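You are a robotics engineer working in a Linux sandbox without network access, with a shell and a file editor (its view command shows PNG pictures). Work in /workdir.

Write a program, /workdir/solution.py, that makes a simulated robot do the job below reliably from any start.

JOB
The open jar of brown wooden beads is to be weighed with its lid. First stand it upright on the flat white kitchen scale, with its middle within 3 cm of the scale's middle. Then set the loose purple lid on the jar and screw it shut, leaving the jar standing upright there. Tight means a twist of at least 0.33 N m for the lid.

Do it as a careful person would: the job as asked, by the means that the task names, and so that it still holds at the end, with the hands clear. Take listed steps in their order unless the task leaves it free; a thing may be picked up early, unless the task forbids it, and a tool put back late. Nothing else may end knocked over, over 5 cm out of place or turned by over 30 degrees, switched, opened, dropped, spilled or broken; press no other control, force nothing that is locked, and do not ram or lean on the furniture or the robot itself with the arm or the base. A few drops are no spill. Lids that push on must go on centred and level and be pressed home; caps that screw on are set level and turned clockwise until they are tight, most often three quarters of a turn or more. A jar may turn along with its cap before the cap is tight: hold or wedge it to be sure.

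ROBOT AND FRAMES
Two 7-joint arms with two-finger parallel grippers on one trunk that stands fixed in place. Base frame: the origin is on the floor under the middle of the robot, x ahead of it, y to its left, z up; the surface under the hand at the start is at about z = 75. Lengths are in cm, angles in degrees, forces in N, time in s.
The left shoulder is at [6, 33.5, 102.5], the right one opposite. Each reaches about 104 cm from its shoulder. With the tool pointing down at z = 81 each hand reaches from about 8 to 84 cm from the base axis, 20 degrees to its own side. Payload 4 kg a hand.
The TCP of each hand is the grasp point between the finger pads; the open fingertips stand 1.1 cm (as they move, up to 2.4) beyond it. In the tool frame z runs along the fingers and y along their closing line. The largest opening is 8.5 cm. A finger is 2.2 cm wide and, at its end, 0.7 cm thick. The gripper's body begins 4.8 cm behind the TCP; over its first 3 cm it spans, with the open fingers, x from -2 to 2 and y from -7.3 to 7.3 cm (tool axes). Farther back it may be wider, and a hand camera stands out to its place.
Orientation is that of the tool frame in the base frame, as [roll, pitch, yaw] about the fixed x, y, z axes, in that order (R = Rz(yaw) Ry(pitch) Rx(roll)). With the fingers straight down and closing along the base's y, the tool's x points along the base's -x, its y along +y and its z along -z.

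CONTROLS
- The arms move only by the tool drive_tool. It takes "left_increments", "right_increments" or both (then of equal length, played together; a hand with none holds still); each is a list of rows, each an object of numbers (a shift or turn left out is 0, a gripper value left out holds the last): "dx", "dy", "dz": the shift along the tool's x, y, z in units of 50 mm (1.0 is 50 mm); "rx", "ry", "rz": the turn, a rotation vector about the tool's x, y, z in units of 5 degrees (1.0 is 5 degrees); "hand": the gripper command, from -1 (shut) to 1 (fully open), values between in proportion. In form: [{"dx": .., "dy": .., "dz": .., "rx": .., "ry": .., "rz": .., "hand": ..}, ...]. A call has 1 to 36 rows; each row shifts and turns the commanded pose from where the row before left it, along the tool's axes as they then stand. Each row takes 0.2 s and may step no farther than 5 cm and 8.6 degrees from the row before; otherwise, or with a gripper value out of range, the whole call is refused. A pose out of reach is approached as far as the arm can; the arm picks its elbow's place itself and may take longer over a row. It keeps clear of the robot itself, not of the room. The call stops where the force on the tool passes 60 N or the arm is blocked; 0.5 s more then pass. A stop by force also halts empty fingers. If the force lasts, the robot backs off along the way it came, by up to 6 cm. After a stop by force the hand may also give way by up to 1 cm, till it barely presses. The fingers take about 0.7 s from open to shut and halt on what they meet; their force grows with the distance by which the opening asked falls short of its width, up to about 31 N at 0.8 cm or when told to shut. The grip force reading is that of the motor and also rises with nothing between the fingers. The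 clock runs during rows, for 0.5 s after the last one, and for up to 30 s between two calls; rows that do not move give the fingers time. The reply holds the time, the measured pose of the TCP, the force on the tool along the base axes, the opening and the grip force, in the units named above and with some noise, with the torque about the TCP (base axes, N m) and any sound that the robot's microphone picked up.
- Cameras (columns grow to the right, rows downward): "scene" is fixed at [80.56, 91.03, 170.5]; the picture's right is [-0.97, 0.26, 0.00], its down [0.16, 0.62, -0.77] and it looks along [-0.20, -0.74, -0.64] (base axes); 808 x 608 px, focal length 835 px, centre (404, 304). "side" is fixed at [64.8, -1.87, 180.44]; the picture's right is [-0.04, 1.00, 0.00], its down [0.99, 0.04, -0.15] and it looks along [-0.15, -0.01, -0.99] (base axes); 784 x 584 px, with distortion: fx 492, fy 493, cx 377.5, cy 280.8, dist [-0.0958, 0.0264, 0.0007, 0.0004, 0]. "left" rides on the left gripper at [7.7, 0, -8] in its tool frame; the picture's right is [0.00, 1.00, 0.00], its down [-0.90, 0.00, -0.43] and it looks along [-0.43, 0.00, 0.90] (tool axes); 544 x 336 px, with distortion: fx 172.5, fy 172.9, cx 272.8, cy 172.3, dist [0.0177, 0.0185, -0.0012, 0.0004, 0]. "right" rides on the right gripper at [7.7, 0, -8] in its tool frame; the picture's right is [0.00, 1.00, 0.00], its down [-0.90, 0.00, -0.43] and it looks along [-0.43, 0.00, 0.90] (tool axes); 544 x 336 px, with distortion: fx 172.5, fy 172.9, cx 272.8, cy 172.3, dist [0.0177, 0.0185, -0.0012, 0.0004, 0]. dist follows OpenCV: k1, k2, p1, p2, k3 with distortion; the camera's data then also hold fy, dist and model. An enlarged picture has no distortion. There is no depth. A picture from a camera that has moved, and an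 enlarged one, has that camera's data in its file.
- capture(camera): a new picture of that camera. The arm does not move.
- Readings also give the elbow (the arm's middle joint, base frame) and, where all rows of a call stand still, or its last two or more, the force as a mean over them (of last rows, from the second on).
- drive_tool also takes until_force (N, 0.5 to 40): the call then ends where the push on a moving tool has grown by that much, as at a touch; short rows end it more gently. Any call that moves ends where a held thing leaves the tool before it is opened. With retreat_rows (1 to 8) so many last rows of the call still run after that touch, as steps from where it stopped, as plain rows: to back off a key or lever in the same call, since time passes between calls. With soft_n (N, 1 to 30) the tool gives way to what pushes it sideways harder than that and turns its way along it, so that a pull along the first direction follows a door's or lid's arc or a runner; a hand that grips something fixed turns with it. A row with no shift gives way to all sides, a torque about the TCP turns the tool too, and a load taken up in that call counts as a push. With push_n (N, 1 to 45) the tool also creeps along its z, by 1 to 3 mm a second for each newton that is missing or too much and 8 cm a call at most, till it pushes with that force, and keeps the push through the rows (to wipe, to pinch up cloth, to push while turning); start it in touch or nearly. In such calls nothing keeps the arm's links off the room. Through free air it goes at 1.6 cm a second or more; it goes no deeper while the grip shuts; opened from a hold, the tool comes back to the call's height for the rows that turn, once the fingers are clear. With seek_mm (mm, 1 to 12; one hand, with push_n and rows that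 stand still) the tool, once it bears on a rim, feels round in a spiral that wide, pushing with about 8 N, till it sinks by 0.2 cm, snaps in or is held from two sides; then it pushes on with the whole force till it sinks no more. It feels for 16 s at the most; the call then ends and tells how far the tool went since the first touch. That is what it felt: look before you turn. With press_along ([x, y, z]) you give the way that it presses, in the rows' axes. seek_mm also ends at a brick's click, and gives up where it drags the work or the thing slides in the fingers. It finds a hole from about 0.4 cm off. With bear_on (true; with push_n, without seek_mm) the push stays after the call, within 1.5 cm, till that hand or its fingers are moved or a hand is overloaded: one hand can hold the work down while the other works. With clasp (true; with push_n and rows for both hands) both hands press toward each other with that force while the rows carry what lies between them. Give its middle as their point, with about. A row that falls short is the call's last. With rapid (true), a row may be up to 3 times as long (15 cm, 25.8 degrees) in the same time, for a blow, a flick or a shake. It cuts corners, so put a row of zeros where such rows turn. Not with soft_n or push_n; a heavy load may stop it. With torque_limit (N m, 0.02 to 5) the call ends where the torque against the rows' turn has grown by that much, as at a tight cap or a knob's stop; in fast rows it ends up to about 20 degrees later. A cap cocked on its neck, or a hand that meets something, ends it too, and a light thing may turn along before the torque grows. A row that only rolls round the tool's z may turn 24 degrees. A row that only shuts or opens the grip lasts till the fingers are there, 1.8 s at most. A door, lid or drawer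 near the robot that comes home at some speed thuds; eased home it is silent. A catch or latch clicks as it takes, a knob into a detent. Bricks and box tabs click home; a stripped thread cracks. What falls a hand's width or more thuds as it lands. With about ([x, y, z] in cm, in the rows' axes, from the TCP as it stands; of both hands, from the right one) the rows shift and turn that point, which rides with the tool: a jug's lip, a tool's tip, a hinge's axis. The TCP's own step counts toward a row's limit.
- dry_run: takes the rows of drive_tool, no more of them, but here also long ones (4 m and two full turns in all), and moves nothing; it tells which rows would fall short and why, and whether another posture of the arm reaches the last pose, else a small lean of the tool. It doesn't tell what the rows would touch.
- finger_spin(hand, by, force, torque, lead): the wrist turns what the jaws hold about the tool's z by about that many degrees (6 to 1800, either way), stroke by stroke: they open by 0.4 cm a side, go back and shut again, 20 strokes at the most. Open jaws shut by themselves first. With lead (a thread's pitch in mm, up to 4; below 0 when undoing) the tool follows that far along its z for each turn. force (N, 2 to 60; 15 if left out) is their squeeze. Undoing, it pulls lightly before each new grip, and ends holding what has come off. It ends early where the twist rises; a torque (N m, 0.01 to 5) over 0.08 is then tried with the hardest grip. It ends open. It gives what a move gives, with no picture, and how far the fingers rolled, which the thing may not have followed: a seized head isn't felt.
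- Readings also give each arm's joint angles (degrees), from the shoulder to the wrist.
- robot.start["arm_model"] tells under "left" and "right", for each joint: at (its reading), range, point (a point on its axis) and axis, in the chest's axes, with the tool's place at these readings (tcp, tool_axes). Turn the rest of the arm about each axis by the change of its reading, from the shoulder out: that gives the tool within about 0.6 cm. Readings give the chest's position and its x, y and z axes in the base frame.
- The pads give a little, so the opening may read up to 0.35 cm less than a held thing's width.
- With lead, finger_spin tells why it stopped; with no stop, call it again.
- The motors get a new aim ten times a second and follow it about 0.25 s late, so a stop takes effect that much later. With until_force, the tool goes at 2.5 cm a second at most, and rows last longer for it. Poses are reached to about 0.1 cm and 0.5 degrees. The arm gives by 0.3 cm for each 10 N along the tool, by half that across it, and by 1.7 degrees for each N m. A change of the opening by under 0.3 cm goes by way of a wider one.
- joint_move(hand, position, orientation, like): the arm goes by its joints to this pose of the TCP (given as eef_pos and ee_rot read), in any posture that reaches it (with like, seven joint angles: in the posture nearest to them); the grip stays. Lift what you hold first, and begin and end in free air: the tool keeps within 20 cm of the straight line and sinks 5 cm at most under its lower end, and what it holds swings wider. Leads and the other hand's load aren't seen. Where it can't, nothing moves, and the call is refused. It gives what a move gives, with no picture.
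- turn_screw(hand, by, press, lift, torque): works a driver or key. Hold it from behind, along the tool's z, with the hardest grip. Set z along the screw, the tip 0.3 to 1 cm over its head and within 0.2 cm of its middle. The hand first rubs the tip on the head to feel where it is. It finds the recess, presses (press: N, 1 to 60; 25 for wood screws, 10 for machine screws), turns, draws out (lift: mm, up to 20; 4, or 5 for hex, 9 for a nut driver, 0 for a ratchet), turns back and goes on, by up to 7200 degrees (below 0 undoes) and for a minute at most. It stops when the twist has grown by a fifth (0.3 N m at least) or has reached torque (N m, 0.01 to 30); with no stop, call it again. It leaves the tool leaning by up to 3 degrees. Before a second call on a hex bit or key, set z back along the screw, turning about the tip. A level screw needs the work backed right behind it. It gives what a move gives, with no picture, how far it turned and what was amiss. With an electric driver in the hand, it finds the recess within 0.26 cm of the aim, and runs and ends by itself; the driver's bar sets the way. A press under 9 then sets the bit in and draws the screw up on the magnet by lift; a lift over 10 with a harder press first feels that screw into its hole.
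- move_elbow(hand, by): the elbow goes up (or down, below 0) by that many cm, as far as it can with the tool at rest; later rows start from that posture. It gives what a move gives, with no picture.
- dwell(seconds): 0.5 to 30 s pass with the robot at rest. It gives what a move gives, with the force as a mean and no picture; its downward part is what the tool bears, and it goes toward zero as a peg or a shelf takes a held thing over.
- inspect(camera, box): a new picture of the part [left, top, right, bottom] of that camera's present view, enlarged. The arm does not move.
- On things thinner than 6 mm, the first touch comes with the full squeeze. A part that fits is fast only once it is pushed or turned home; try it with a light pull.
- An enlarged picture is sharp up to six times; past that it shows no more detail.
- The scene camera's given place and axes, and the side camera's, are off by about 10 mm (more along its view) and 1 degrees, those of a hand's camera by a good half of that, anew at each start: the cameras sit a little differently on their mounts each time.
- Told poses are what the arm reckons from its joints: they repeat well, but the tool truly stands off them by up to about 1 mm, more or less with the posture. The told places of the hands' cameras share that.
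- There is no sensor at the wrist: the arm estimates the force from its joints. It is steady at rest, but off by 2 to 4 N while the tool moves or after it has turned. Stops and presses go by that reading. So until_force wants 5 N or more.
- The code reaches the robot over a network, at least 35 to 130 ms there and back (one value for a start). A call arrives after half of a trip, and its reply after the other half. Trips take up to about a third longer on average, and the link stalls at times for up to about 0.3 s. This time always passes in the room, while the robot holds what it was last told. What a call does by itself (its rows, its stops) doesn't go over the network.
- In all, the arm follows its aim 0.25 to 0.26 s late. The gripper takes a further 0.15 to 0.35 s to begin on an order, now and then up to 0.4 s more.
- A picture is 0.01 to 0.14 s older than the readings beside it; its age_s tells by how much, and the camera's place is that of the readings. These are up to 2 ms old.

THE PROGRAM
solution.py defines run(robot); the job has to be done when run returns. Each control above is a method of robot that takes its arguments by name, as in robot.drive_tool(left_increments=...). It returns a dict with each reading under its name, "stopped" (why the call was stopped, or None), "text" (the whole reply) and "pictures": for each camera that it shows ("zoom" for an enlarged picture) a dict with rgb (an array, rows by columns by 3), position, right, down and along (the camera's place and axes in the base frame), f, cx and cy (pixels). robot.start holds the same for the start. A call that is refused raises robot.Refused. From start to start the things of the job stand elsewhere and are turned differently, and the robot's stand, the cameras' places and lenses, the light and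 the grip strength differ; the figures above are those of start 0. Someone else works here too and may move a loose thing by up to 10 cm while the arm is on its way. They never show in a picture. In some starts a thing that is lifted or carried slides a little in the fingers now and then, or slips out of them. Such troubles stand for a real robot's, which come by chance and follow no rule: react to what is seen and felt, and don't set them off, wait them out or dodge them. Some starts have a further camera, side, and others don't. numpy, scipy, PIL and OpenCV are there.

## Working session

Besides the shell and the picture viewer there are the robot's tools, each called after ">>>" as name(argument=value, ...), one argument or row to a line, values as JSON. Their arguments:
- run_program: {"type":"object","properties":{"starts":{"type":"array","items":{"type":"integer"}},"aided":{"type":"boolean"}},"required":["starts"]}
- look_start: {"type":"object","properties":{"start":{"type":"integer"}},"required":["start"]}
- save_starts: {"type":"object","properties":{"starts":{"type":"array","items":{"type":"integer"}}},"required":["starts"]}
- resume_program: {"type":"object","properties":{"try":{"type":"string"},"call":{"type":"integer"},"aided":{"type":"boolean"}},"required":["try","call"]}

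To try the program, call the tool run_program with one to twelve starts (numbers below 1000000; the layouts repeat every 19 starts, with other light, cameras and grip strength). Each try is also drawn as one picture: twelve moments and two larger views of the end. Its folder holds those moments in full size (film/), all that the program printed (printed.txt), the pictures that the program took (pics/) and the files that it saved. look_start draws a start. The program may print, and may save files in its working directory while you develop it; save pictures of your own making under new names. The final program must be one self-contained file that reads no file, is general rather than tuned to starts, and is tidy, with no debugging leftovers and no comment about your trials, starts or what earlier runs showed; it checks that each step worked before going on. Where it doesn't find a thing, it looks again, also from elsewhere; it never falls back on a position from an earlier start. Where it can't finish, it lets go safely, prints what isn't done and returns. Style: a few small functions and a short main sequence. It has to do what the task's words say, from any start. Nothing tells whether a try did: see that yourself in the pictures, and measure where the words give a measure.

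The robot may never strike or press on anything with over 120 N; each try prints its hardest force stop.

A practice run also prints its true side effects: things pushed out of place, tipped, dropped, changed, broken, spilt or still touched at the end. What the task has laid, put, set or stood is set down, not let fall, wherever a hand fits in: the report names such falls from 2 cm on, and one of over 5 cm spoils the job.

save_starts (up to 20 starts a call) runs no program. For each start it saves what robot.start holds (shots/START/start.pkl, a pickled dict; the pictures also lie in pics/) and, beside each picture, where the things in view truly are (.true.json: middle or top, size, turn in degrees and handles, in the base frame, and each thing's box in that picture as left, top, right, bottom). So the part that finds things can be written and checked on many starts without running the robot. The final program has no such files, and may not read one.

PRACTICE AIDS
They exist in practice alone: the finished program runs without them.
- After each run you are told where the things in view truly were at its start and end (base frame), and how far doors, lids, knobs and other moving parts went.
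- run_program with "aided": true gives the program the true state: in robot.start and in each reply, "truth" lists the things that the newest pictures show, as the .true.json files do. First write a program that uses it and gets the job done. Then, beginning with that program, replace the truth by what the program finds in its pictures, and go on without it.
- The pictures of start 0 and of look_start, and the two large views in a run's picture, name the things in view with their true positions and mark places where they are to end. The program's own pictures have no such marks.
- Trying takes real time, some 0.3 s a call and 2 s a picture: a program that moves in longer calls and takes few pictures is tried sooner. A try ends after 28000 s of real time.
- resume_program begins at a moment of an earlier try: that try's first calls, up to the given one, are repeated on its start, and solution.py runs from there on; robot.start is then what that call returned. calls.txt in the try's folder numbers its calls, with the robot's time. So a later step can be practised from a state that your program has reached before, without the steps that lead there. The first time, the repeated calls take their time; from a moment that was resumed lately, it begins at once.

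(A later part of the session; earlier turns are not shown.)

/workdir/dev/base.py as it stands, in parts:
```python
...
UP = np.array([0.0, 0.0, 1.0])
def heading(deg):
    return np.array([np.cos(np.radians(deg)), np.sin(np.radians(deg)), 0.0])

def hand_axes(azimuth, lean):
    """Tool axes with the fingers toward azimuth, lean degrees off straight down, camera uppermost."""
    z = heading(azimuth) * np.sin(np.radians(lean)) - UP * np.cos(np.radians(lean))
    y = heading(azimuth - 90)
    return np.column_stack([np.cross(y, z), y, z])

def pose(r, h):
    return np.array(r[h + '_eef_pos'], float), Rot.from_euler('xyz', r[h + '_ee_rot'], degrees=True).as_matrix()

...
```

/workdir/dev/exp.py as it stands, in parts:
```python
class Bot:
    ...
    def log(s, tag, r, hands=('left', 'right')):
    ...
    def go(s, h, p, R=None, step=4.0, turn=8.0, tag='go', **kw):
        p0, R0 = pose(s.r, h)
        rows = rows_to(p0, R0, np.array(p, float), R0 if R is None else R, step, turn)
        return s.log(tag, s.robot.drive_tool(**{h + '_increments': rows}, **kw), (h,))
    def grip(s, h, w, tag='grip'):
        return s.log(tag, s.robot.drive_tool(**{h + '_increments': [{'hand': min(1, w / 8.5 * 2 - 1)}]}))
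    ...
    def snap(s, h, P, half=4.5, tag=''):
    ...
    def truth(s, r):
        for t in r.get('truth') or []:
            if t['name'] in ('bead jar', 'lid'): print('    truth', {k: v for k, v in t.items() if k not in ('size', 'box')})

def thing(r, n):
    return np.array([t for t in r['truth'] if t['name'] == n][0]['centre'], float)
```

View /workdir/runs/003_start0/film.png

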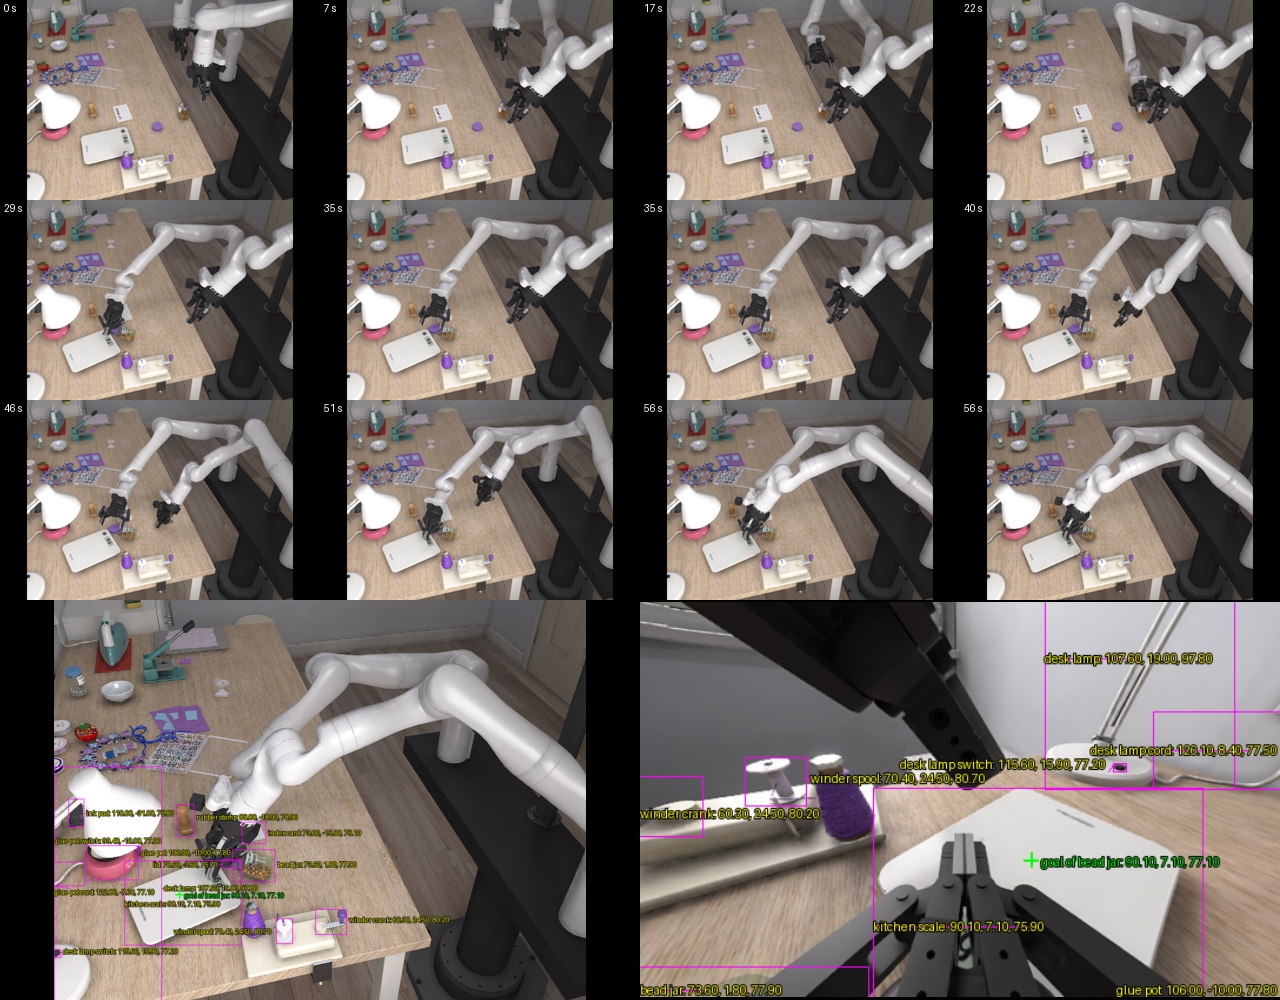

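```bash
cd /workdir; head -12 runs/003_start0/calls.txt; ls runs/003_start0/pics | grep png | head -12; python3 -c "
from PIL import Image
import glob
f=sorted(glob.glob('runs/003_start0/pics/*zoom.png'))[:4]
W=Image.new('RGB',(1088,672))
for i,n in enumerate(f): W.paste(Image.open(n),((i%2)*544,(i//2)*336))
W.save('pics/v.png')"
cat dev/base.py dev/exp.py > solution.py; cat >> solution.py <<'E'

def run(robot):
    b = Bot(robot)
    p, R = pose(b.r, 'right')
    for k in range(1, 7):
        b.go('right', p + 0.5 * k * UP, R, step=0.25)
        b.truth(robot.capture(camera='right'))
E
```

```text
1 6.5 s joint_move
2 16.5 s joint_move
3 16.6 s inspect
4 18.1 s drive_tool
5 18.2 s inspect
6 19.7 s drive_tool
7 19.7 s inspect
8 21.6 s drive_tool
9 23.6 s drive_tool
10 23.7 s inspect
11 28.6 s drive_tool
12 29.5 s drive_tool
000_left.png
000_right.png
000_scene.png
000_side.png
005_zoom.png
007_zoom.png
009_zoom.png
013_zoom.png
019_zoom.png
022_zoom.png
024_zoom.png
026_zoom.png
```

View /workdir/pics/v.png

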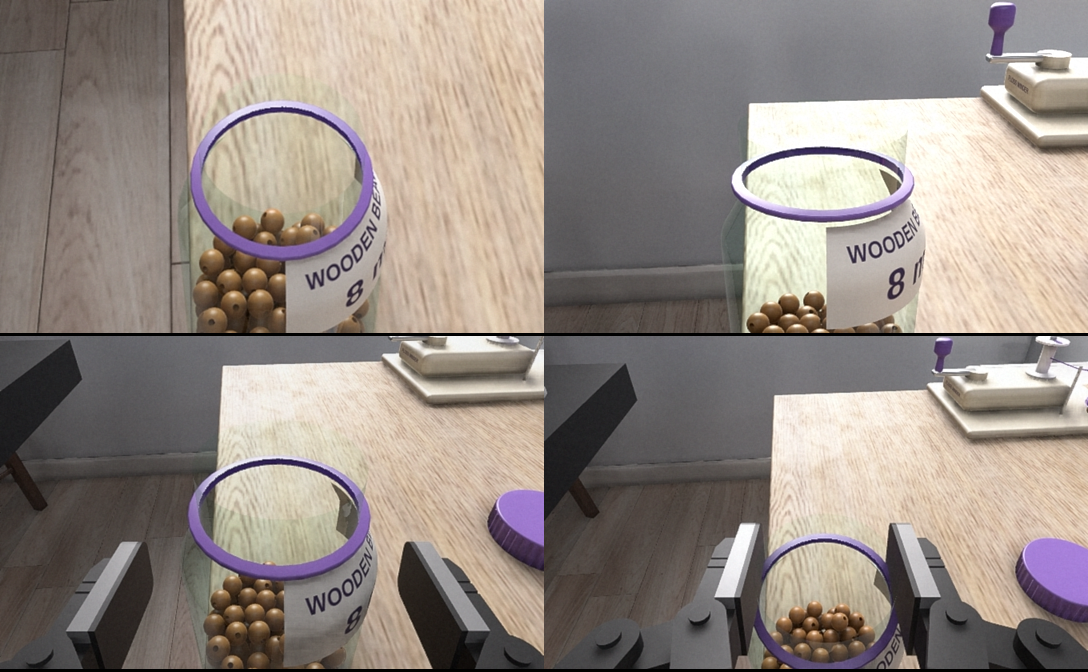

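>>> resume_program(
  try="003_start0",
  call=8,
  aided=true,
)

```text
start 0: the program ran to its end; ended at 28 s after 12 calls; force stops 0; side effects: bead jar is still touched; picture: runs/004_start0/film.png
truly, at the start (base frame, cm): bead jar middle [42.9, -4.8, 79.6], turned 62.0 degrees; kitchen scale middle [83.0, 6.0, 75.9], turned -86.0 degrees; winder crank middle [60.3, 24.5, 80.2], turned to 0.0 degrees (shut 0.0, open 360.0); lid middle [58.0, 0.0, 75.7], turned -90.0 degrees; winder spool middle [70.4, 24.5, 80.7], turned to 0.0 degrees (shut 0.0, open 360.0); index card middle [73.0, -15.0, 75.1], turned -85.0 degrees; kitchen scale tare button middle [74.8, -0.1, 76.9], slid to -0.0 (shut 0.0, open 0.2)
truly, at the end (base frame, cm): bead jar middle [42.9, -4.8, 81.1], turned 65.0 degrees; kitchen scale middle [83.0, 6.0, 75.9], turned -86.0 degrees; lid middle [58.0, 0.0, 75.7], turned -90.0 degrees; winder crank middle [60.3, 24.5, 80.2], turned to 0.0 degrees (shut 0.0, open 360.0); winder spool middle [70.4, 24.5, 80.7], turned to 0.0 degrees (shut 0.0, open 360.0); index card middle [73.0, -15.0, 75.1], turned -85.0 degrees; kitchen scale tare button middle [74.8, -0.1, 76.9], slid to -0.0 (shut 0.0, open 0.2); left bead box latch middle [71.5, -39.2, 75.6], turned to 70.0 degrees (shut 0.0, open 70.0)
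truly, parts that move: winder crank turns from 0 (shut) to 360 (open) degrees: 0 at the start, 0 to 0 on the way, 0 at the end; winder spool turns from 0 (shut) to 360 (open) degrees: 0 at the start, 0 to 0 on the way, 0 at the end; kitchen scale tare button slides from 0 (shut) to 2 (open) mm: -0 at the start, -0 to -0 on the way, -0 at the end; left bead box latch turns from 0 (shut) to 70 (open) degrees: 70 at the start, 70 to 70 on the way, 70 at the end; right bead box latch turns from 0 (shut) to 70 (open) degrees: 70 at the start, 70 to 70 on the way, 70 at the end
== go t 22.5  
    r [42.78, -5.56, 80.58] az 84.8 lean 79.7 F [1.0, 1.2, -6.6] T [1.16, 0.02, -0.13] w 5.92 31.1 q [-9, 70, -5, 120, 90, -75, 10]
    truth {'name': 'bead jar', 'centre': [42.8, -4.8, 80.1], 'yaw': 62.0, 'tilt': 0, 'foot_top_z': [75.5, 84.8]}
    truth {'name': 'lid', 'centre': [58.0, 0.0, 75.7], 'yaw': -90.0, 'tilt': 0, 'foot_top_z': [75.0, 76.5]}
== go t 23.7  
    r [42.88, -5.57, 81.13] az 84.8 lean 79.7 F [0.6, 0.3, -6.5] T [1.04, 0.03, -0.17] w 5.92 31.0 q [-9, 69, -5, 120, 90, -75, 10]
    truth {'name': 'bead jar', 'centre': [42.9, -4.8, 80.7], 'yaw': 62.0, 'tilt': 0, 'foot_top_z': [76.0, 85.3]}
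    truth {'name': 'lid', 'centre': [58.0, 0.0, 75.7], 'yaw': -90.0, 'tilt': 0, 'foot_top_z': [75.0, 76.5]}
== go t 24.7  
    r [42.8, -5.48, 81.62] az 84.8 lean 79.8 F [-0.3, 0.4, -5.1] T [0.99, 0.19, -0.29] w 5.96 0.0 q [-9, 68, -5, 121, 90, -75, 9]
    truth {'name': 'bead jar', 'centre': [42.8, -4.7, 79.6], 'yaw': 65.0, 'tilt': 0, 'foot_top_z': [75.0, 84.3]}
    truth {'name': 'lid', 'centre': [58.0, 0.0, 75.7], 'yaw': -90.0, 'tilt': 0, 'foot_top_z': [75.0, 76.5]}
== go t 26.1  
    r [42.86, -5.53, 82.02] az 84.8 lean 79.7 F [0.8, -0.3, -6.1] T [1.07, 0.07, -0.18] w 5.88 30.3 q [-9, 68, -5, 121, 90, -75, 9]
    truth {'name': 'bead jar', 'centre': [42.9, -4.8, 80.1], 'yaw': 65.0, 'tilt': 0, 'foot_top_z': [75.4, 84.7]}
    truth {'name': 'lid', 'centre': [58.0, 0.0, 75.7], 'yaw': -90.0, 'tilt': 0, 'foot_top_z': [75.0, 76.5]}
== go t 27.4  
    r [42.81, -5.52, 82.6] az 84.8 lean 79.7 F [1.6, 0.9, -5.9] T [0.88, 0.1, 0.05] w 5.88 30.0 q [-9, 67, -5, 121, 90, -75, 8]
    truth {'name': 'bead jar', 'centre': [42.9, -4.8, 80.6], 'yaw': 65.0, 'tilt': 0, 'foot_top_z': [76.0, 85.3]}
    truth {'name': 'lid', 'centre': [58.0, 0.0, 75.7], 'yaw': -90.0, 'tilt': 0, 'foot_top_z': [75.0, 76.5]}
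== go t 28.3  
    r [42.83, -5.6, 83.06] az 84.8 lean 80.3 F [1.8, 1.3, -6.1] T [1.02, 0.12, -0.01] w 5.88 30.4 q [-10, 67, -6, 121, 90, -75, 8]
    truth {'name': 'bead jar', 'centre': [42.8, -4.8, 81.1], 'yaw': 65.0, 'tilt': 1, 'foot_top_z': [76.4, 85.8]}
    truth {'name': 'lid', 'centre': [58.0, 0.0, 75.7], 'yaw': -90.0, 'tilt': 0, 'foot_top_z': [75.0, 76.5]}
```

```bash
cd /workdir; cat dev/base.py dev/exp.py > solution.py; cat >> solution.py <<'E'

def run(robot):
    b = Bot(robot)
    c = robot.capture(camera='side')
    jar, lid, scale = (thing(c, n) for n in ('bead jar', 'lid', 'kitchen scale'))
    az = 85
    R = hand_axes(az, 80)
    for k in range(3):
        g = np.array([*jar[:2], 80.0]) - 0.3 * R[:, 2]
        b.grip('right', 8.5)
        b.go('right', g, R, step=1)
        b.grip('right', 0)
        b.go('right', g + 2.8 * UP, step=0.7)
        jar = thing(robot.capture(camera='right'), 'bead jar')
        print(jar)
        if jar[2] > 82: break
    b.snap('right', jar + 3.2 * UP, tag='ringheld')
    R = hand_axes(65, 80)
    g = np.array([*scale[:2], 81.8]) - 0.3 * R[:, 2]
    b.go('right', g + 1.0 * UP, R, step=2, turn=3)
    b.truth(robot.capture(camera='right'))
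    b.go('right', g - 0.1 * UP, R, step=0.2, until_force=5)
    b.grip('right', 8.5)
    ring = np.array([*scale[:2], 84.6])
    b.snap('right', ring, tag='ring')
    b.go('right', g - 7 * heading(65), R, step=2)
    b.snap('right', ring, tag='ring')
    for az, lean, up in ((-100, 35, 12), (-100, 35, 4), (-60, 10, 4), (-25, 35, 4), (-60, 35, 4)):
        R = hand_axes(az, lean)
        g = np.array([*lid[:2], 75.2]) - 0.2 * heading(az) - R @ [-1.1, 0, 2.14]
        b.go('left', g + up * UP, R)
        b.snap('left', lid, tag='lid')
    b.grip('left', 7)
    b.go('left', g + 0.3 * UP, R, step=1)
    b.snap('left', lid, tag='lid')
    b.go('left', g, R, step=1)
    b.grip('left', 0)
    b.snap('left', lid, tag='lidgripped')
    b.go('left', g + 13 * UP, R, step=1.5)
    b.snap('left', lid + 13 * UP, tag='lidheld')
    jar = thing(robot.capture(camera='right'), 'bead jar')
    R = hand_axes(65, 80)
    b.go('right', np.array([*jar[:2], 81.8]) - 0.8 * R[:, 2], R, step=2)
    b.grip('right', 0)
    az = -22
    R = hand_axes(az, 35)
    g = np.array([*jar[:2], 86.1 + 0.2]) - 0.2 * heading(az) - R @ [-1.1, 0, 2.14]
    b.go('left', g + 2 * UP - 7 * heading(az), R, step=3)
    b.snap('left', ring, tag='ring')
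    b.snap('right', ring, tag='ring')
    b.go('left', g + 0.6 * UP, R, step=1)
    b.snap('right', ring + 1.5 * UP, half=5, tag='both')
    robot.inspect(camera='scene', box=[150, 300, 350, 470])
E
```

```text
(no output)
```

>>> resume_program(
  try="003_start0",
  call=8,
  aided=true,
)

```text
start 0: the program ran to its end; ended at 60 s after 41 calls; force stops 0; side effects: bead jar is still touched; bead jar/cap is still touched; picture: runs/005_start0/film.png
truly, at the start (base frame, cm): bead jar middle [42.9, -4.8, 79.6], turned 62.0 degrees; kitchen scale middle [83.0, 6.0, 75.9], turned -86.0 degrees; winder crank middle [60.3, 24.5, 80.2], turned to 0.0 degrees (shut 0.0, open 360.0); lid middle [58.0, 0.0, 75.7], turned -90.0 degrees; winder spool middle [70.4, 24.5, 80.7], turned to 0.0 degrees (shut 0.0, open 360.0); index card middle [73.0, -15.0, 75.1], turned -85.0 degrees; kitchen scale tare button middle [74.8, -0.1, 76.9], slid to -0.0 (shut 0.0, open 0.2)
truly, at the end (base frame, cm): bead jar middle [83.2, 6.0, 81.4], turned 42.0 degrees; kitchen scale middle [83.0, 6.0, 75.9], turned -86.0 degrees; lid middle [83.1, 6.0, 87.5], turned -52.0 degrees; kitchen scale tare button middle [74.8, -0.1, 76.9], slid to -0.0 (shut 0.0, open 0.2); winder spool middle [70.4, 24.5, 80.7], turned to 0.0 degrees (shut 0.0, open 360.0); glue pot switch middle [99.4, -10.0, 77.0], turned to 12.0 degrees (shut 12.0, open -12.0); index card middle [73.0, -15.0, 75.1], turned -85.0 degrees; rubber stamp middle [88.0, -18.0, 78.9], turned -82.0 degrees; glue pot middle [106.0, -10.0, 77.8], turned -90.0 degrees; winder crank middle [60.3, 24.5, 80.2], turned to 0.0 degrees (shut 0.0, open 360.0); desk lamp middle [107.6, 19.0, 97.8],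 turned -78.0 degrees; desk lamp switch middle [115.6, 15.9, 77.2], slid to -0.0 (shut 0.0, open 0.2); glue pot cord middle [122.8, -7.6, 77.1]; desk lamp cord middle [126.1, 8.4, 77.5]; ink pad middle [110.0, -31.0, 75.8], turned -90.0 degrees
truly, parts that move: winder crank turns from 0 (shut) to 360 (open) degrees: 0 at the start, 0 to 0 on the way, 0 at the end; winder spool turns from 0 (shut) to 360 (open) degrees: 0 at the start, 0 to 0 on the way, 0 at the end; kitchen scale tare button slides from 0 (shut) to 2 (open) mm: -0 at the start, -0 to -0 on the way, -0 at the end; left bead box latch turns from 0 (shut) to 70 (open) degrees: 70 at the start, 70 to 70 on the way, 70 at the end; glue pot switch turns from 12 (shut) to -12 (open) degrees: 12 at the start, 12 to 12 on the way, 12 at the end; desk lamp switch slides from 0 (shut) to 2 (open) mm: -0 at the start, -0 to -0 on the way, -0 at the end
76.8, 86.1]}
    truth {'name': 'lid', 'centre': [58.0, 0.0, 75.7], 'yaw': -90.0, 'tilt': 0, 'foot_top_z': [75.0, 76.5]}
== go t 48.6  
    l [57.67, 0.5, 77.57] az -60.0 lean 35.2 F [-2.4, -1.6, 6.4] T [0.77, 0.28, 0.48] w 7.04 0.0 q [2, 53, -30, 103, 13, 1, 32]
== grip t 50.4  
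    l [57.73, 0.45, 77.57] az -60.0 lean 34.9 F [-2.67, -1.05, 6.36] T [0.74, 0.25, 0.51] w 5.0 30.7 q [2, 53, -30, 103, 13, 2, 32]
    r [79.89, -0.62, 81.87] az 64.9 lean 79.9 F [-0.82, -0.01, -1.14] T [0.19, -0.17, -0.18] w 8.53 0.0 q [1, 78, -8, 62, 79, -59, -37]
    truth {'name': 'bead jar', 'centre': [83.1, 6.0, 81.4], 'yaw': 42.0, 'tilt': 0, 'foot_top_z': [76.8, 86.1]}
    truth {'name': 'lid', 'centre': [58.0, 0.0, 75.8], 'yaw': -90.0, 'tilt': 0, 'foot_top_z': [75.0, 76.5]}
== go t 52.8  
    l [57.68, 0.43, 90.68] az -60.0 lean 34.9 F [0.5, -0.3, 5.2] T [0.5, 0.59, 0.27] w 5.0 30.7 q [-3, 40, -38, 99, 9, 19, 30]
    truth {'name': 'bead jar', 'centre': [83.1, 6.0, 81.4], 'yaw': 42.0, 'tilt': 0, 'foot_top_z': [76.8, 86.1]}
    truth {'name': 'lid', 'centre': [58.0, 0.0, 88.9], 'yaw': -90.0, 'tilt': 0, 'foot_top_z': [88.1, 89.6]}
== go t 54.2  
    r [82.82, 5.26, 81.89] az 65.1 lean 79.8 F [-1.8, -0.6, -0.4] T [0.07, -0.05, -0.27] w 8.53 0.0 q [7, 82, -7, 50, 80, -55, -46]
== grip t 56.0  
    l [57.68, 0.43, 90.63] az -60.0 lean 34.9 F [-0.67, -1.5, 5.61] T [0.81, 0.42, 0.41] w 5.0 30.8 q [-3, 40, -38, 99, 9, 19, 30]
    r [82.8, 5.28, 81.95] az 65.1 lean 79.9 F [-1.45, -0.24, 0.39] T [0.04, 0.04, -0.23] w 5.92 30.7 q [7, 82, -7, 50, 79, -55, -45]
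== go t 58.1  
    l [76.13, 8.87, 90.8] az -21.9 lean 35.2 F [-1.0, -0.1, 6.3] T [0.39, 0.8, 0.29] w 5.0 30.9 q [15, 45, -6, 77, 5, 23, 0]
    truth {'name': 'bead jar', 'centre': [83.2, 6.0, 81.4], 'yaw': 42.0, 'tilt': 0, 'foot_top_z': [76.8, 86.1]}
    truth {'name': 'lid', 'centre': [76.6, 8.7, 89.0], 'yaw': -52.0, 'tilt': 0, 'foot_top_z': [88.2, 89.8]}
    truth {'name': 'bead jar', 'centre': [83.2, 6.0, 81.4], 'yaw': 42.0, 'tilt': 0, 'foot_top_z': [76.8, 86.1]}
    truth {'name': 'lid', 'centre': [76.6, 8.7, 89.0], 'yaw': -52.0, 'tilt': 0, 'foot_top_z': [88.2, 89.8]}
== go t 60.3  
    l [82.6, 6.21, 89.29] az -22.0 lean 35.2 F [-1.2, -3.0, 8.2] T [0.69, 0.67, 0.62] w 5.0 30.7 q [17, 55, -4, 58, 2, 32, 2]
    truth {'name': 'bead jar', 'centre': [83.2, 6.0, 81.4], 'yaw': 42.0, 'tilt': 0, 'foot_top_z': [76.8, 86.1]}
    truth {'name': 'lid', 'centre': [83.1, 6.0, 87.5], 'yaw': -52.0, 'tilt': 0, 'foot_top_z': [86.7, 88.2]}
```

```bash
cd /workdir; ls runs/005_start0/*.pkl; cat > dev/mont.py <<'E'
import sys,glob
from PIL import Image
d=sys.argv[1]; sl=eval('slice(%s)'%sys.argv[2]) if len(sys.argv)>2 else slice(None)
f=[n for n in sorted(glob.glob(d+'/pics/*.png')) if '000_' not in n and ('zoom' in n or len(sys.argv)>3)][sl]
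print([n.split('/')[-1] for n in f])
c=3; W=Image.new('RGB',(544*c,336*((len(f)+c-1)//c)))
for i,n in enumerate(f):
    im=Image.open(n); im.thumbnail((544,336)); W.paste(im,((i%c)*544,(i//c)*336))
W.save('/workdir/pics/v.png')
E
python3 dev/mont.py runs/005_start0 -12,None; grep -v truth runs/005_start0/printed.txt | head -50 | cut -c1-170
```

```text
runs/005_start0/snap_01_right_ringheld.pkl
runs/005_start0/snap_02_right_ring.pkl
runs/005_start0/snap_03_right_ring.pkl
runs/005_start0/snap_04_left_lid.pkl
runs/005_start0/snap_05_left_lid.pkl
runs/005_start0/snap_06_left_lid.pkl
runs/005_start0/snap_07_left_lid.pkl
runs/005_start0/snap_08_left_lid.pkl
runs/005_start0/snap_09_left_lid.pkl
runs/005_start0/snap_10_left_lidgripped.pkl
runs/005_start0/snap_11_left_lidheld.pkl
runs/005_start0/snap_12_left_ring.pkl
runs/005_start0/snap_13_right_ring.pkl
runs/005_start0/snap_14_right_both.pkl
['031_zoom.png', '033_zoom.png', '035_zoom.png', '037_zoom.png', '040_zoom.png', '043_zoom.png', '047_zoom.png', '049_zoom.png', '055_zoom.png', '056_zoom.png', '058_zoom.png', '059_zoom.png']
== grip t 23.0  
    l [52.04, 24.0, 105.03] az -19.9 lean 34.9 F [-0.78, -1.12, 7.13] T [0.51, 0.84, 0.43] w 8.53 0.0 q [-8, 2, -14, 114, -15, 30, 25]
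    r [42.82, -5.53, 80.09] az 84.8 lean 79.8 F [0.77, 1.29, -4.86] T [0.99, 0.04, -0.14] w 8.53 0.1 q [-9, 71, -5, 119, 89, -75, 10]
== go t 23.7  
    r [42.85, -5.1, 80.09] az 84.9 lean 79.8 F [0.2, -0.1, -4.2] T [0.93, 0.07, -0.17] w 8.53 0.1 q [-8, 71, -5, 119, 89, -75, 10]
== grip t 25.6  
    l [52.04, 24.0, 105.03] az -19.9 lean 34.9 F [-1.23, -0.5, 7.21] T [0.47, 0.79, 0.41] w 8.53 0.1 q [-8, 2, -14, 114, -15, 30, 25]
    r [42.87, -5.14, 80.09] az 84.8 lean 79.8 F [0.21, -0.07, -4.08] T [0.94, 0.18, -0.15] w 5.92 30.9 q [-8, 71, -5, 119, 89, -75, 10]
== go t 26.9  
    r [42.84, -5.06, 82.8] az 84.8 lean 79.8 F [1.8, 0.9, -5.3] T [0.89, 0.18, 0.04] w 5.92 30.7 q [-9, 67, -6, 121, 89, -74, 8]
[42.9 -4.7 82.4]
== go t 31.9  
    r [82.87, 5.88, 82.74] az 65.5 lean 80.2 F [2.3, 1.2, -5.7] T [0.93, 0.0, 0.15] w 5.92 30.8 q [7, 82, -8, 50, 80, -54, -46]
== go t 33.5  
    r [82.93, 5.74, 81.95] az 64.8 lean 79.9 F [0.5, 0.9, 0.8] T [0.01, 0.01, -0.07] w 5.92 30.8 q [7, 82, -8, 50, 79, -54, -45]
== grip t 34.6  
    l [52.04, 24.0, 105.03] az -19.9 lean 34.9 F [-0.43, -1.66, 8.89] T [0.68, 1.0, 0.51] w 8.53 0.2 q [-8, 2, -14, 114, -15, 30, 25]
    r [82.88, 5.73, 81.77] az 64.9 lean 79.9 F [-0.4, 0.63, 0.49] T [0.03, 0.02, -0.22] w 8.53 0.1 q [7, 82, -8, 50, 79, -54, -45]
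== go t 36.0  
    r [79.89, -0.62, 81.87] az 64.8 lean 79.9 F [-1.0, -0.2, -1.3] T [0.26, -0.16, -0.23] w 8.53 0.0 q [1, 78, -8, 63, 79, -59, -37]
== go t 38.8  
    l [58.06, 0.48, 89.52] az 259.8 lean 34.8 F [0.7, 0.0, 5.2] T [0.54, 0.28, 0.13] w 8.53 0.1 q [-3, 52, -36, 74, -8, 53, 85]
== go t 39.8  
    l [58.08, 0.44, 81.72] az 260.0 lean 35.4 F [-0.8, -1.6, 5.5] T [0.76, -0.04, 0.3] w 8.53 0.1 q [-3, 59, -36, 78, -7, 45, 89]
== go t 41.7  
    l [58.26, -0.39, 81.46] az -59.9 lean 10.0 F [0.0, -2.2, 5.3] T [0.62, 0.33, 0.32] w 8.53 0.2 q [29, 49, -2, 76, -4, 46, 33]
== go t 43.5  
    l [57.48, 0.23, 81.62] az -24.9 lean 35.0 F [-2.3, -1.4, 5.4] T [0.61, 0.51, 0.45] w 8.53 0.0 q [41, 41, 8, 109, -19, -4, 7]
== go t 45.3  
    l [57.76, 0.39, 81.6] az -60.0 lean 34.9 F [-1.7, -2.7, 4.9] T [0.86, 0.33, 0.48] w 8.53 0.1 q [1, 49, -33, 102, 12, 7, 31]
== grip t 46.5  
    l [57.79, 0.41, 81.59] az -60.0 lean 34.9 F [-0.46, -2.91, 5.36] T [0.91, 0.51, 0.41] w 7.04 0.0 q [1, 49, -33, 102, 12, 7, 31]
    r [79.89, -0.62, 81.87] az 64.8 lean 79.9 F [-0.6, 0.34, -1.18] T [0.26, -0.13, -0.22] w 8.53 0.0 q [1, 78, -8, 62, 79, -59, -37]
== go t 47.8  
    l [57.76, 0.46, 77.86] az -60.0 lean 35.2 F [-1.4, -1.8, 5.4] T [0.69, 0.31, 0.52] w 7.04 0.1 q [2, 53, -31, 103, 13, 1, 32]
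== go t 48.6  
    l [57.67, 0.5, 77.57] az -60.0 lean 35.2 F [-2.4, -1.6, 6.4] T [0.77, 0.28, 0.48] w 7.04 0.0 q [2, 53, -30, 103, 13, 1, 32]
== grip t 50.4  
    l [57.73, 0.45, 77.57] az -60.0 lean 34.9 F [-2.67, -1.05, 6.36] T [0.74, 0.25, 0.51] w 5.0 30.7 q [2, 53, -30, 103, 13, 2, 32]
    r [79.89, -0.62, 81.87] az 64.9 lean 79.9 F [-0.82, -0.01, -1.14] T [0.19, -0.17, -0.18] w 8.53 0.0 q [1, 78, -8, 62, 79, -59, -37]
== go t 52.8  
    l [57.68, 0.43, 90.68] az -60.0 lean 34.9 F [0.5, -0.3, 5.2] T [0.5, 0.59, 0.27] w 5.0 30.7 q [-3, 40, -38, 99, 9, 19, 30]
== go t 54.2  
    r [82.82, 5.26, 81.89] az 65.1 lean 79.8 F [-1.8, -0.6, -0.4] T [0.07, -0.05, -0.27] w 8.53 0.0 q [7, 82, -7, 50, 80, -55, -46]
== grip t 56.0  
    l [57.68, 0.43, 90.63] az -60.0 lean 34.9 F [-0.67, -1.5, 5.61] T [0.81, 0.42, 0.41] w 5.0 30.8 q [-3, 40, -38, 99, 9, 19, 30]
    r [82.8, 5.28, 81.95] az 65.1 lean 79.9 F [-1.45, -0.24, 0.39] T [0.04, 0.04, -0.23] w 5.92 30.7 q [7, 82, -7, 50, 79, -55, -45]
== go t 58.1  
    l [76.13, 8.87, 90.8] az -21.9 lean 35.2 F [-1.0, -0.1, 6.3] T [0.39, 0.8, 0.29] w 5.0 30.9 q [15, 45, -6, 77, 5, 23, 0]
== go t 60.3  
```

View /workdir/pics/v.png

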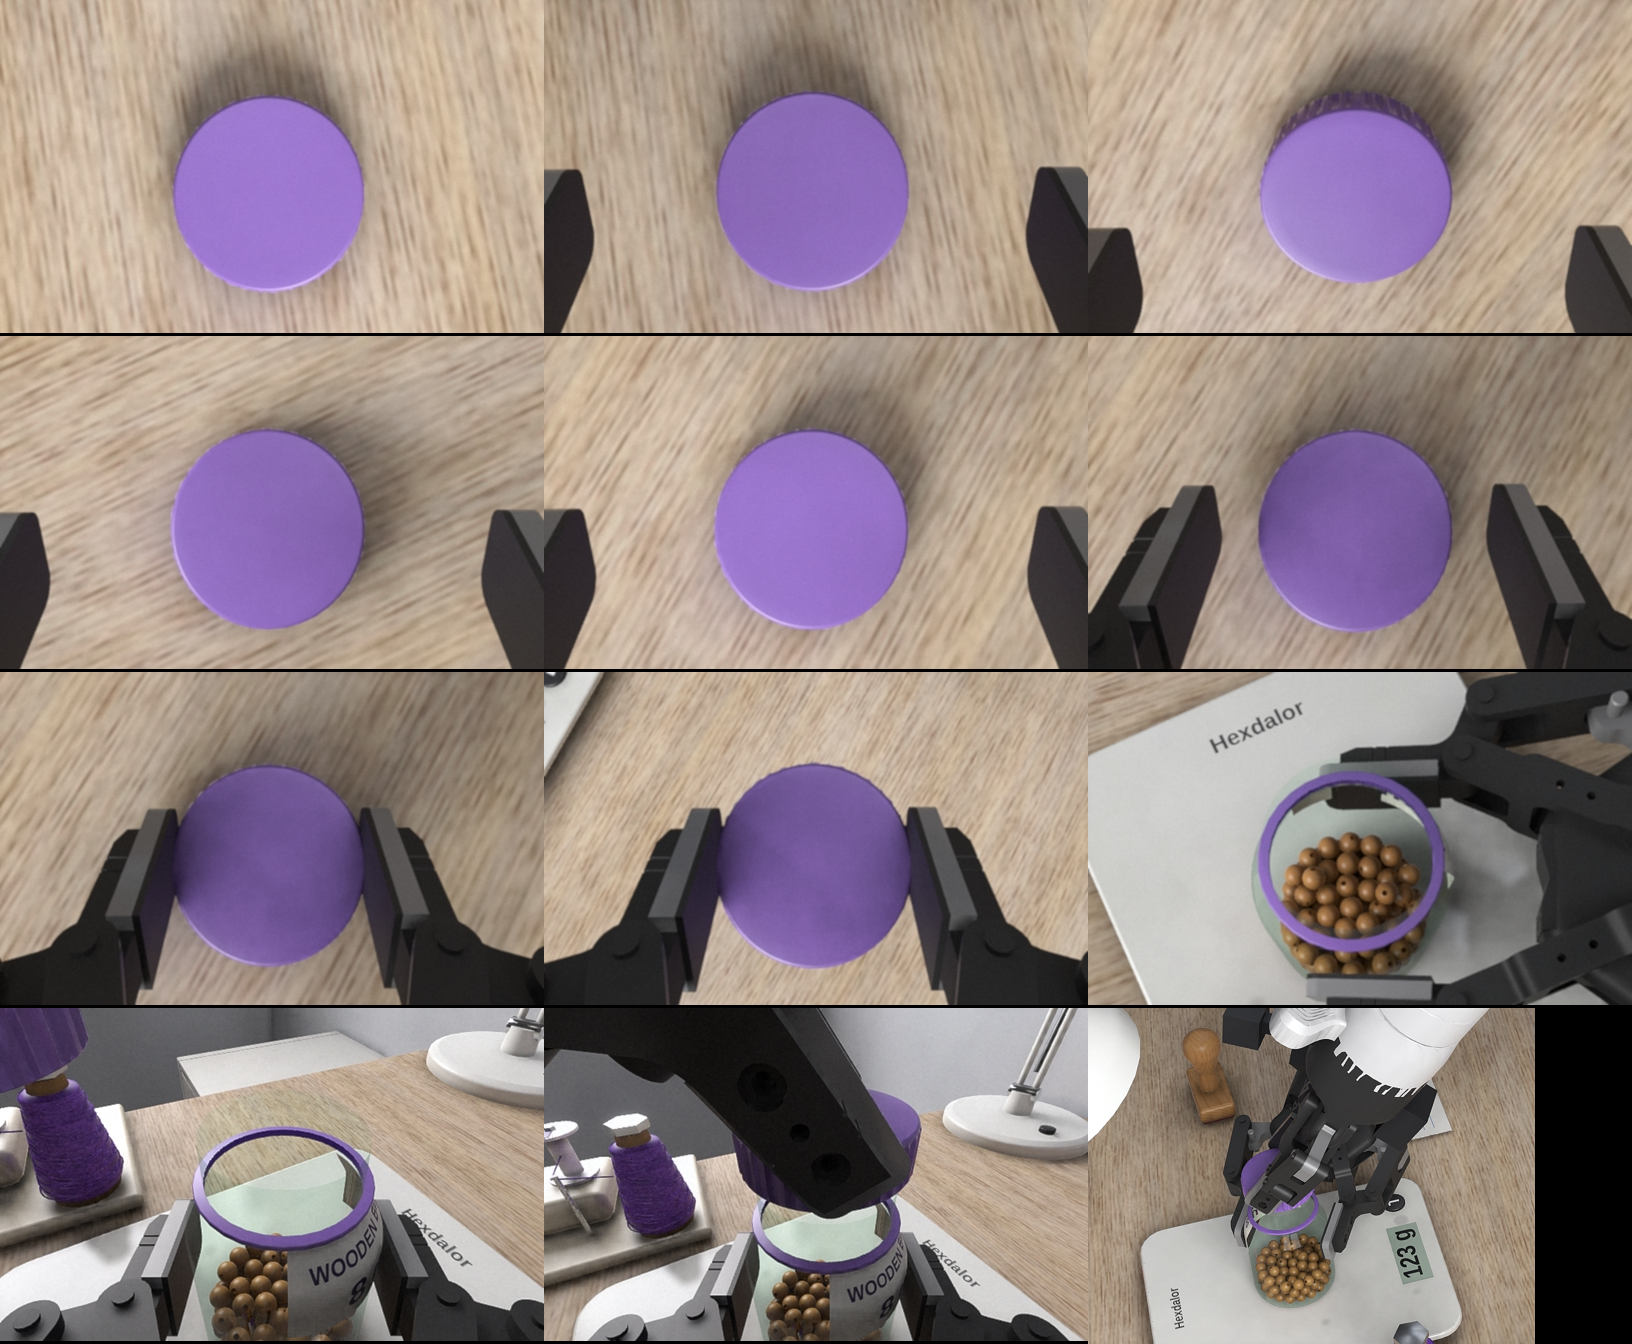

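```bash
cd /workdir; tail -3 runs/005_start0/calls.txt; cat dev/base.py dev/exp.py > solution.py; cat >> solution.py <<'E'

def turn_rows(R, deg, n, sink=0.0):
    a = R.T @ UP
    r = a * deg / n / 5; d = -a * sink / n / 5
    return [dict(zip(('dx', 'dy', 'dz', 'rx', 'ry', 'rz'), map(float, [*d, *r]))) for _ in range(n)]

def run(robot):
    b = Bot(robot)
    p, R = pose(b.r, 'left')
    b.log('rest', robot.dwell(seconds=1))
    b.go('left', p - 2.2 * UP, R, step=0.1, until_force=5)
    b.log('rest', robot.dwell(seconds=1))
    ring = np.array([83.15, 6, 85.0])
    b.snap('right', ring, tag='set')
    for k in range(7):
        p, R = pose(b.r, 'left')
        about = [float(a) for a in R.T @ (ring - p)]
        r = b.log('stroke %d' % k, robot.drive_tool(left_increments=turn_rows(R, -48, 16, 0.05), about=about, torque_limit=0.6))
        b.log('rest', robot.dwell(seconds=1))
        b.snap('right', ring, tag='turned')
        if r['stopped']: break
        b.log('open', robot.drive_tool(left_increments=[{'hand': 6.3 / 8.5 * 2 - 1}]))
        p, R = pose(b.r, 'left')
        about = [float(a) for a in R.T @ (ring - p)]
        b.log('back', robot.drive_tool(left_increments=turn_rows(R, 48, 7), about=about), ('left',))
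        b.grip('left', 0)
E
```

```text
47 60.3 s drive_tool
48 60.4 s inspect
49 60.4 s inspect
```

>>> resume_program(
  try="005_start0",
  call=48,
  aided=true,
)

```text
start 0: the program ran to its end; ended at 124 s after 37 calls; force stops 0; side effects: bead jar is still touched; bead jar/cap is still touched; picture: runs/006_start0/film.png
truly, at the start (base frame, cm): bead jar middle [42.9, -4.8, 79.6], turned 62.0 degrees; kitchen scale middle [83.0, 6.0, 75.9], turned -86.0 degrees; winder crank middle [60.3, 24.5, 80.2], turned to 0.0 degrees (shut 0.0, open 360.0); lid middle [58.0, 0.0, 75.7], turned -90.0 degrees; winder spool middle [70.4, 24.5, 80.7], turned to 0.0 degrees (shut 0.0, open 360.0); index card middle [73.0, -15.0, 75.1], turned -85.0 degrees; kitchen scale tare button middle [74.8, -0.1, 76.9], slid to -0.0 (shut 0.0, open 0.2)
truly, at the end (base frame, cm): bead jar middle [83.2, 6.1, 81.5], turned 41.0 degrees; kitchen scale middle [83.0, 6.0, 75.9], turned -86.0 degrees; lid middle [83.2, 6.1, 85.7], turned 53.0 degrees; kitchen scale tare button middle [74.8, -0.1, 76.9], slid to -0.0 (shut 0.0, open 0.2); winder spool middle [70.4, 24.5, 80.7], turned to 0.0 degrees (shut 0.0, open 360.0); glue pot switch middle [99.4, -10.0, 77.0], turned to 12.0 degrees (shut 12.0, open -12.0); index card middle [73.0, -15.0, 75.1], turned -85.0 degrees; rubber stamp middle [88.0, -18.0, 78.9], turned -82.0 degrees; glue pot middle [106.0, -10.0, 77.8], turned -90.0 degrees; winder crank middle [60.3, 24.5, 80.2], turned to 0.0 degrees (shut 0.0, open 360.0); desk lamp middle [107.6, 19.0, 97.8], turned -78.0 degrees; desk lamp switch middle [115.6, 15.9, 77.2], slid to -0.0 (shut 0.0, open 0.2); glue pot cord middle [122.8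, -7.6, 77.1]; desk lamp cord middle [126.1, 8.4, 77.5]; ink pad middle [110.0, -31.0, 75.8], turned -90.0 degrees
truly, parts that move: winder crank turns from 0 (shut) to 360 (open) degrees: 0 at the start, 0 to 0 on the way, 0 at the end; winder spool turns from 0 (shut) to 360 (open) degrees: 0 at the start, 0 to 0 on the way, 0 at the end; kitchen scale tare button slides from 0 (shut) to 2 (open) mm: -0 at the start, -0 to -0 on the way, -0 at the end; left bead box latch turns from 0 (shut) to 70 (open) degrees: 70 at the start, 70 to 70 on the way, 70 at the end; glue pot switch turns from 12 (shut) to -12 (open) degrees: 12 at the start, 12 to 12 on the way, 12 at the end; desk lamp switch slides from 0 (shut) to 2 (open) mm: -0 at the start, -0 to -0 on the way, -0 at the end
ke 4 t 113.7  
    l [83.0, 6.62, 87.82] az -70.1 lean 35.0 F [-0.7, -0.3, 0.9] T [0.1, -0.01, -0.02] w 5.08 30.6 q [3, 76, -37, 18, 5, 71, 61]
    r [82.82, 5.24, 81.9] az 65.0 lean 79.9 F [0.4, -0.5, -0.4] T [0.19, -0.1, -0.24] w 5.92 30.9 q [7, 82, -7, 51, 79, -54, -45]
== rest t 115.2  
    l [82.98, 6.63, 87.81] az -70.0 lean 35.0 F [-1.95, -0.41, 0.86] T [0.03, 0.02, 0.03] w 5.08 30.6 q [3, 76, -37, 18, 5, 71, 61]
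    r [82.81, 5.25, 81.89] az 65.1 lean 79.9 F [1.0, -0.82, -0.41] T [0.23, -0.05, -0.25] w 5.92 30.9 q [7, 82, -7, 50, 79, -55, -45]
    truth {'name': 'bead jar', 'centre': [83.2, 6.0, 81.5], 'yaw': 42.0, 'tilt': 0, 'foot_top_z': [76.8, 86.1]}
    truth {'name': 'lid', 'centre': [83.2, 6.0, 85.7], 'yaw': 71.0, 'tilt': 0, 'foot_top_z': [85.0, 86.5]}
== open t 116.2  
    l [82.99, 6.64, 87.83] az -70.0 lean 35.0 F [-0.88, -0.9, 0.24] T [0.09, -0.19, 0.11] w 6.36 0.0 q [3, 76, -37, 18, 5, 71, 61]
    r [82.72, 5.29, 81.92] az 65.2 lean 79.9 F [-0.16, -0.71, -0.67] T [0.2, -0.14, -0.22] w 5.92 31.3 q [7, 82, -7, 50, 79, -55, -45]
== back t 118.3  
    l [82.58, 6.22, 87.85] az -21.9 lean 35.2 F [-0.1, 0.2, 0.4] T [-0.03, -0.05, -0.06] w 6.36 0.0 q [15, 56, -7, 59, 6, 30, 0]
== grip t 119.9  
    l [82.57, 6.25, 87.87] az -21.8 lean 35.2 F [0.45, 0.75, 0.13] T [-0.1, 0.03, -0.15] w 5.08 30.5 q [15, 56, -7, 59, 6, 30, 0]
    r [82.78, 5.24, 81.9] az 65.1 lean 79.9 F [-0.57, -0.32, -0.92] T [0.24, -0.14, -0.24] w 5.92 30.9 q [7, 82, -7, 50, 79, -55, -45]
== stroke 5 t 122.5 STOP stopped in row 7 (left hand): the torque grew by the amount asked; the commanded pose is now the measured one
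    l [82.71, 6.45, 87.84] az -40.1 lean 35.2 F [-2.6, -0.9, 1.6] T [0.17, -0.18, 0.15] w 5.08 30.2 q [4, 60, -24, 53, 6, 37, 26]
    r [82.81, 5.27, 81.9] az 64.4 lean 79.8 F [-0.2, 0.5, -0.6] T [0.11, -0.1, -0.07] w 5.92 31.1 q [7, 82, -8, 51, 79, -54, -44]
    | stopped in row 7 (left hand): the torque grew by the amount asked; the commanded pose is now the measured one
== rest t 124.0  
    l [82.72, 6.46, 87.84] az -40.1 lean 35.2 F [-3.04, -0.6, 1.71] T [0.14, -0.24, 0.18] w 5.08 31.1 q [4, 60, -24, 53, 6, 38, 26]
    r [82.82, 5.27, 81.9] az 64.4 lean 79.8 F [-0.2, 0.42, -0.5] T [0.2, -0.03, 0.0] w 5.92 30.6 q [7, 82, -8, 51, 79, -54, -44]
    truth {'name': 'bead jar', 'centre': [83.2, 6.1, 81.5], 'yaw': 41.0, 'tilt': 0, 'foot_top_z': [76.8, 86.1]}
    truth {'name': 'lid', 'centre': [83.2, 6.1, 85.7], 'yaw': 53.0, 'tilt': 0, 'foot_top_z': [85.0, 86.5]}
```

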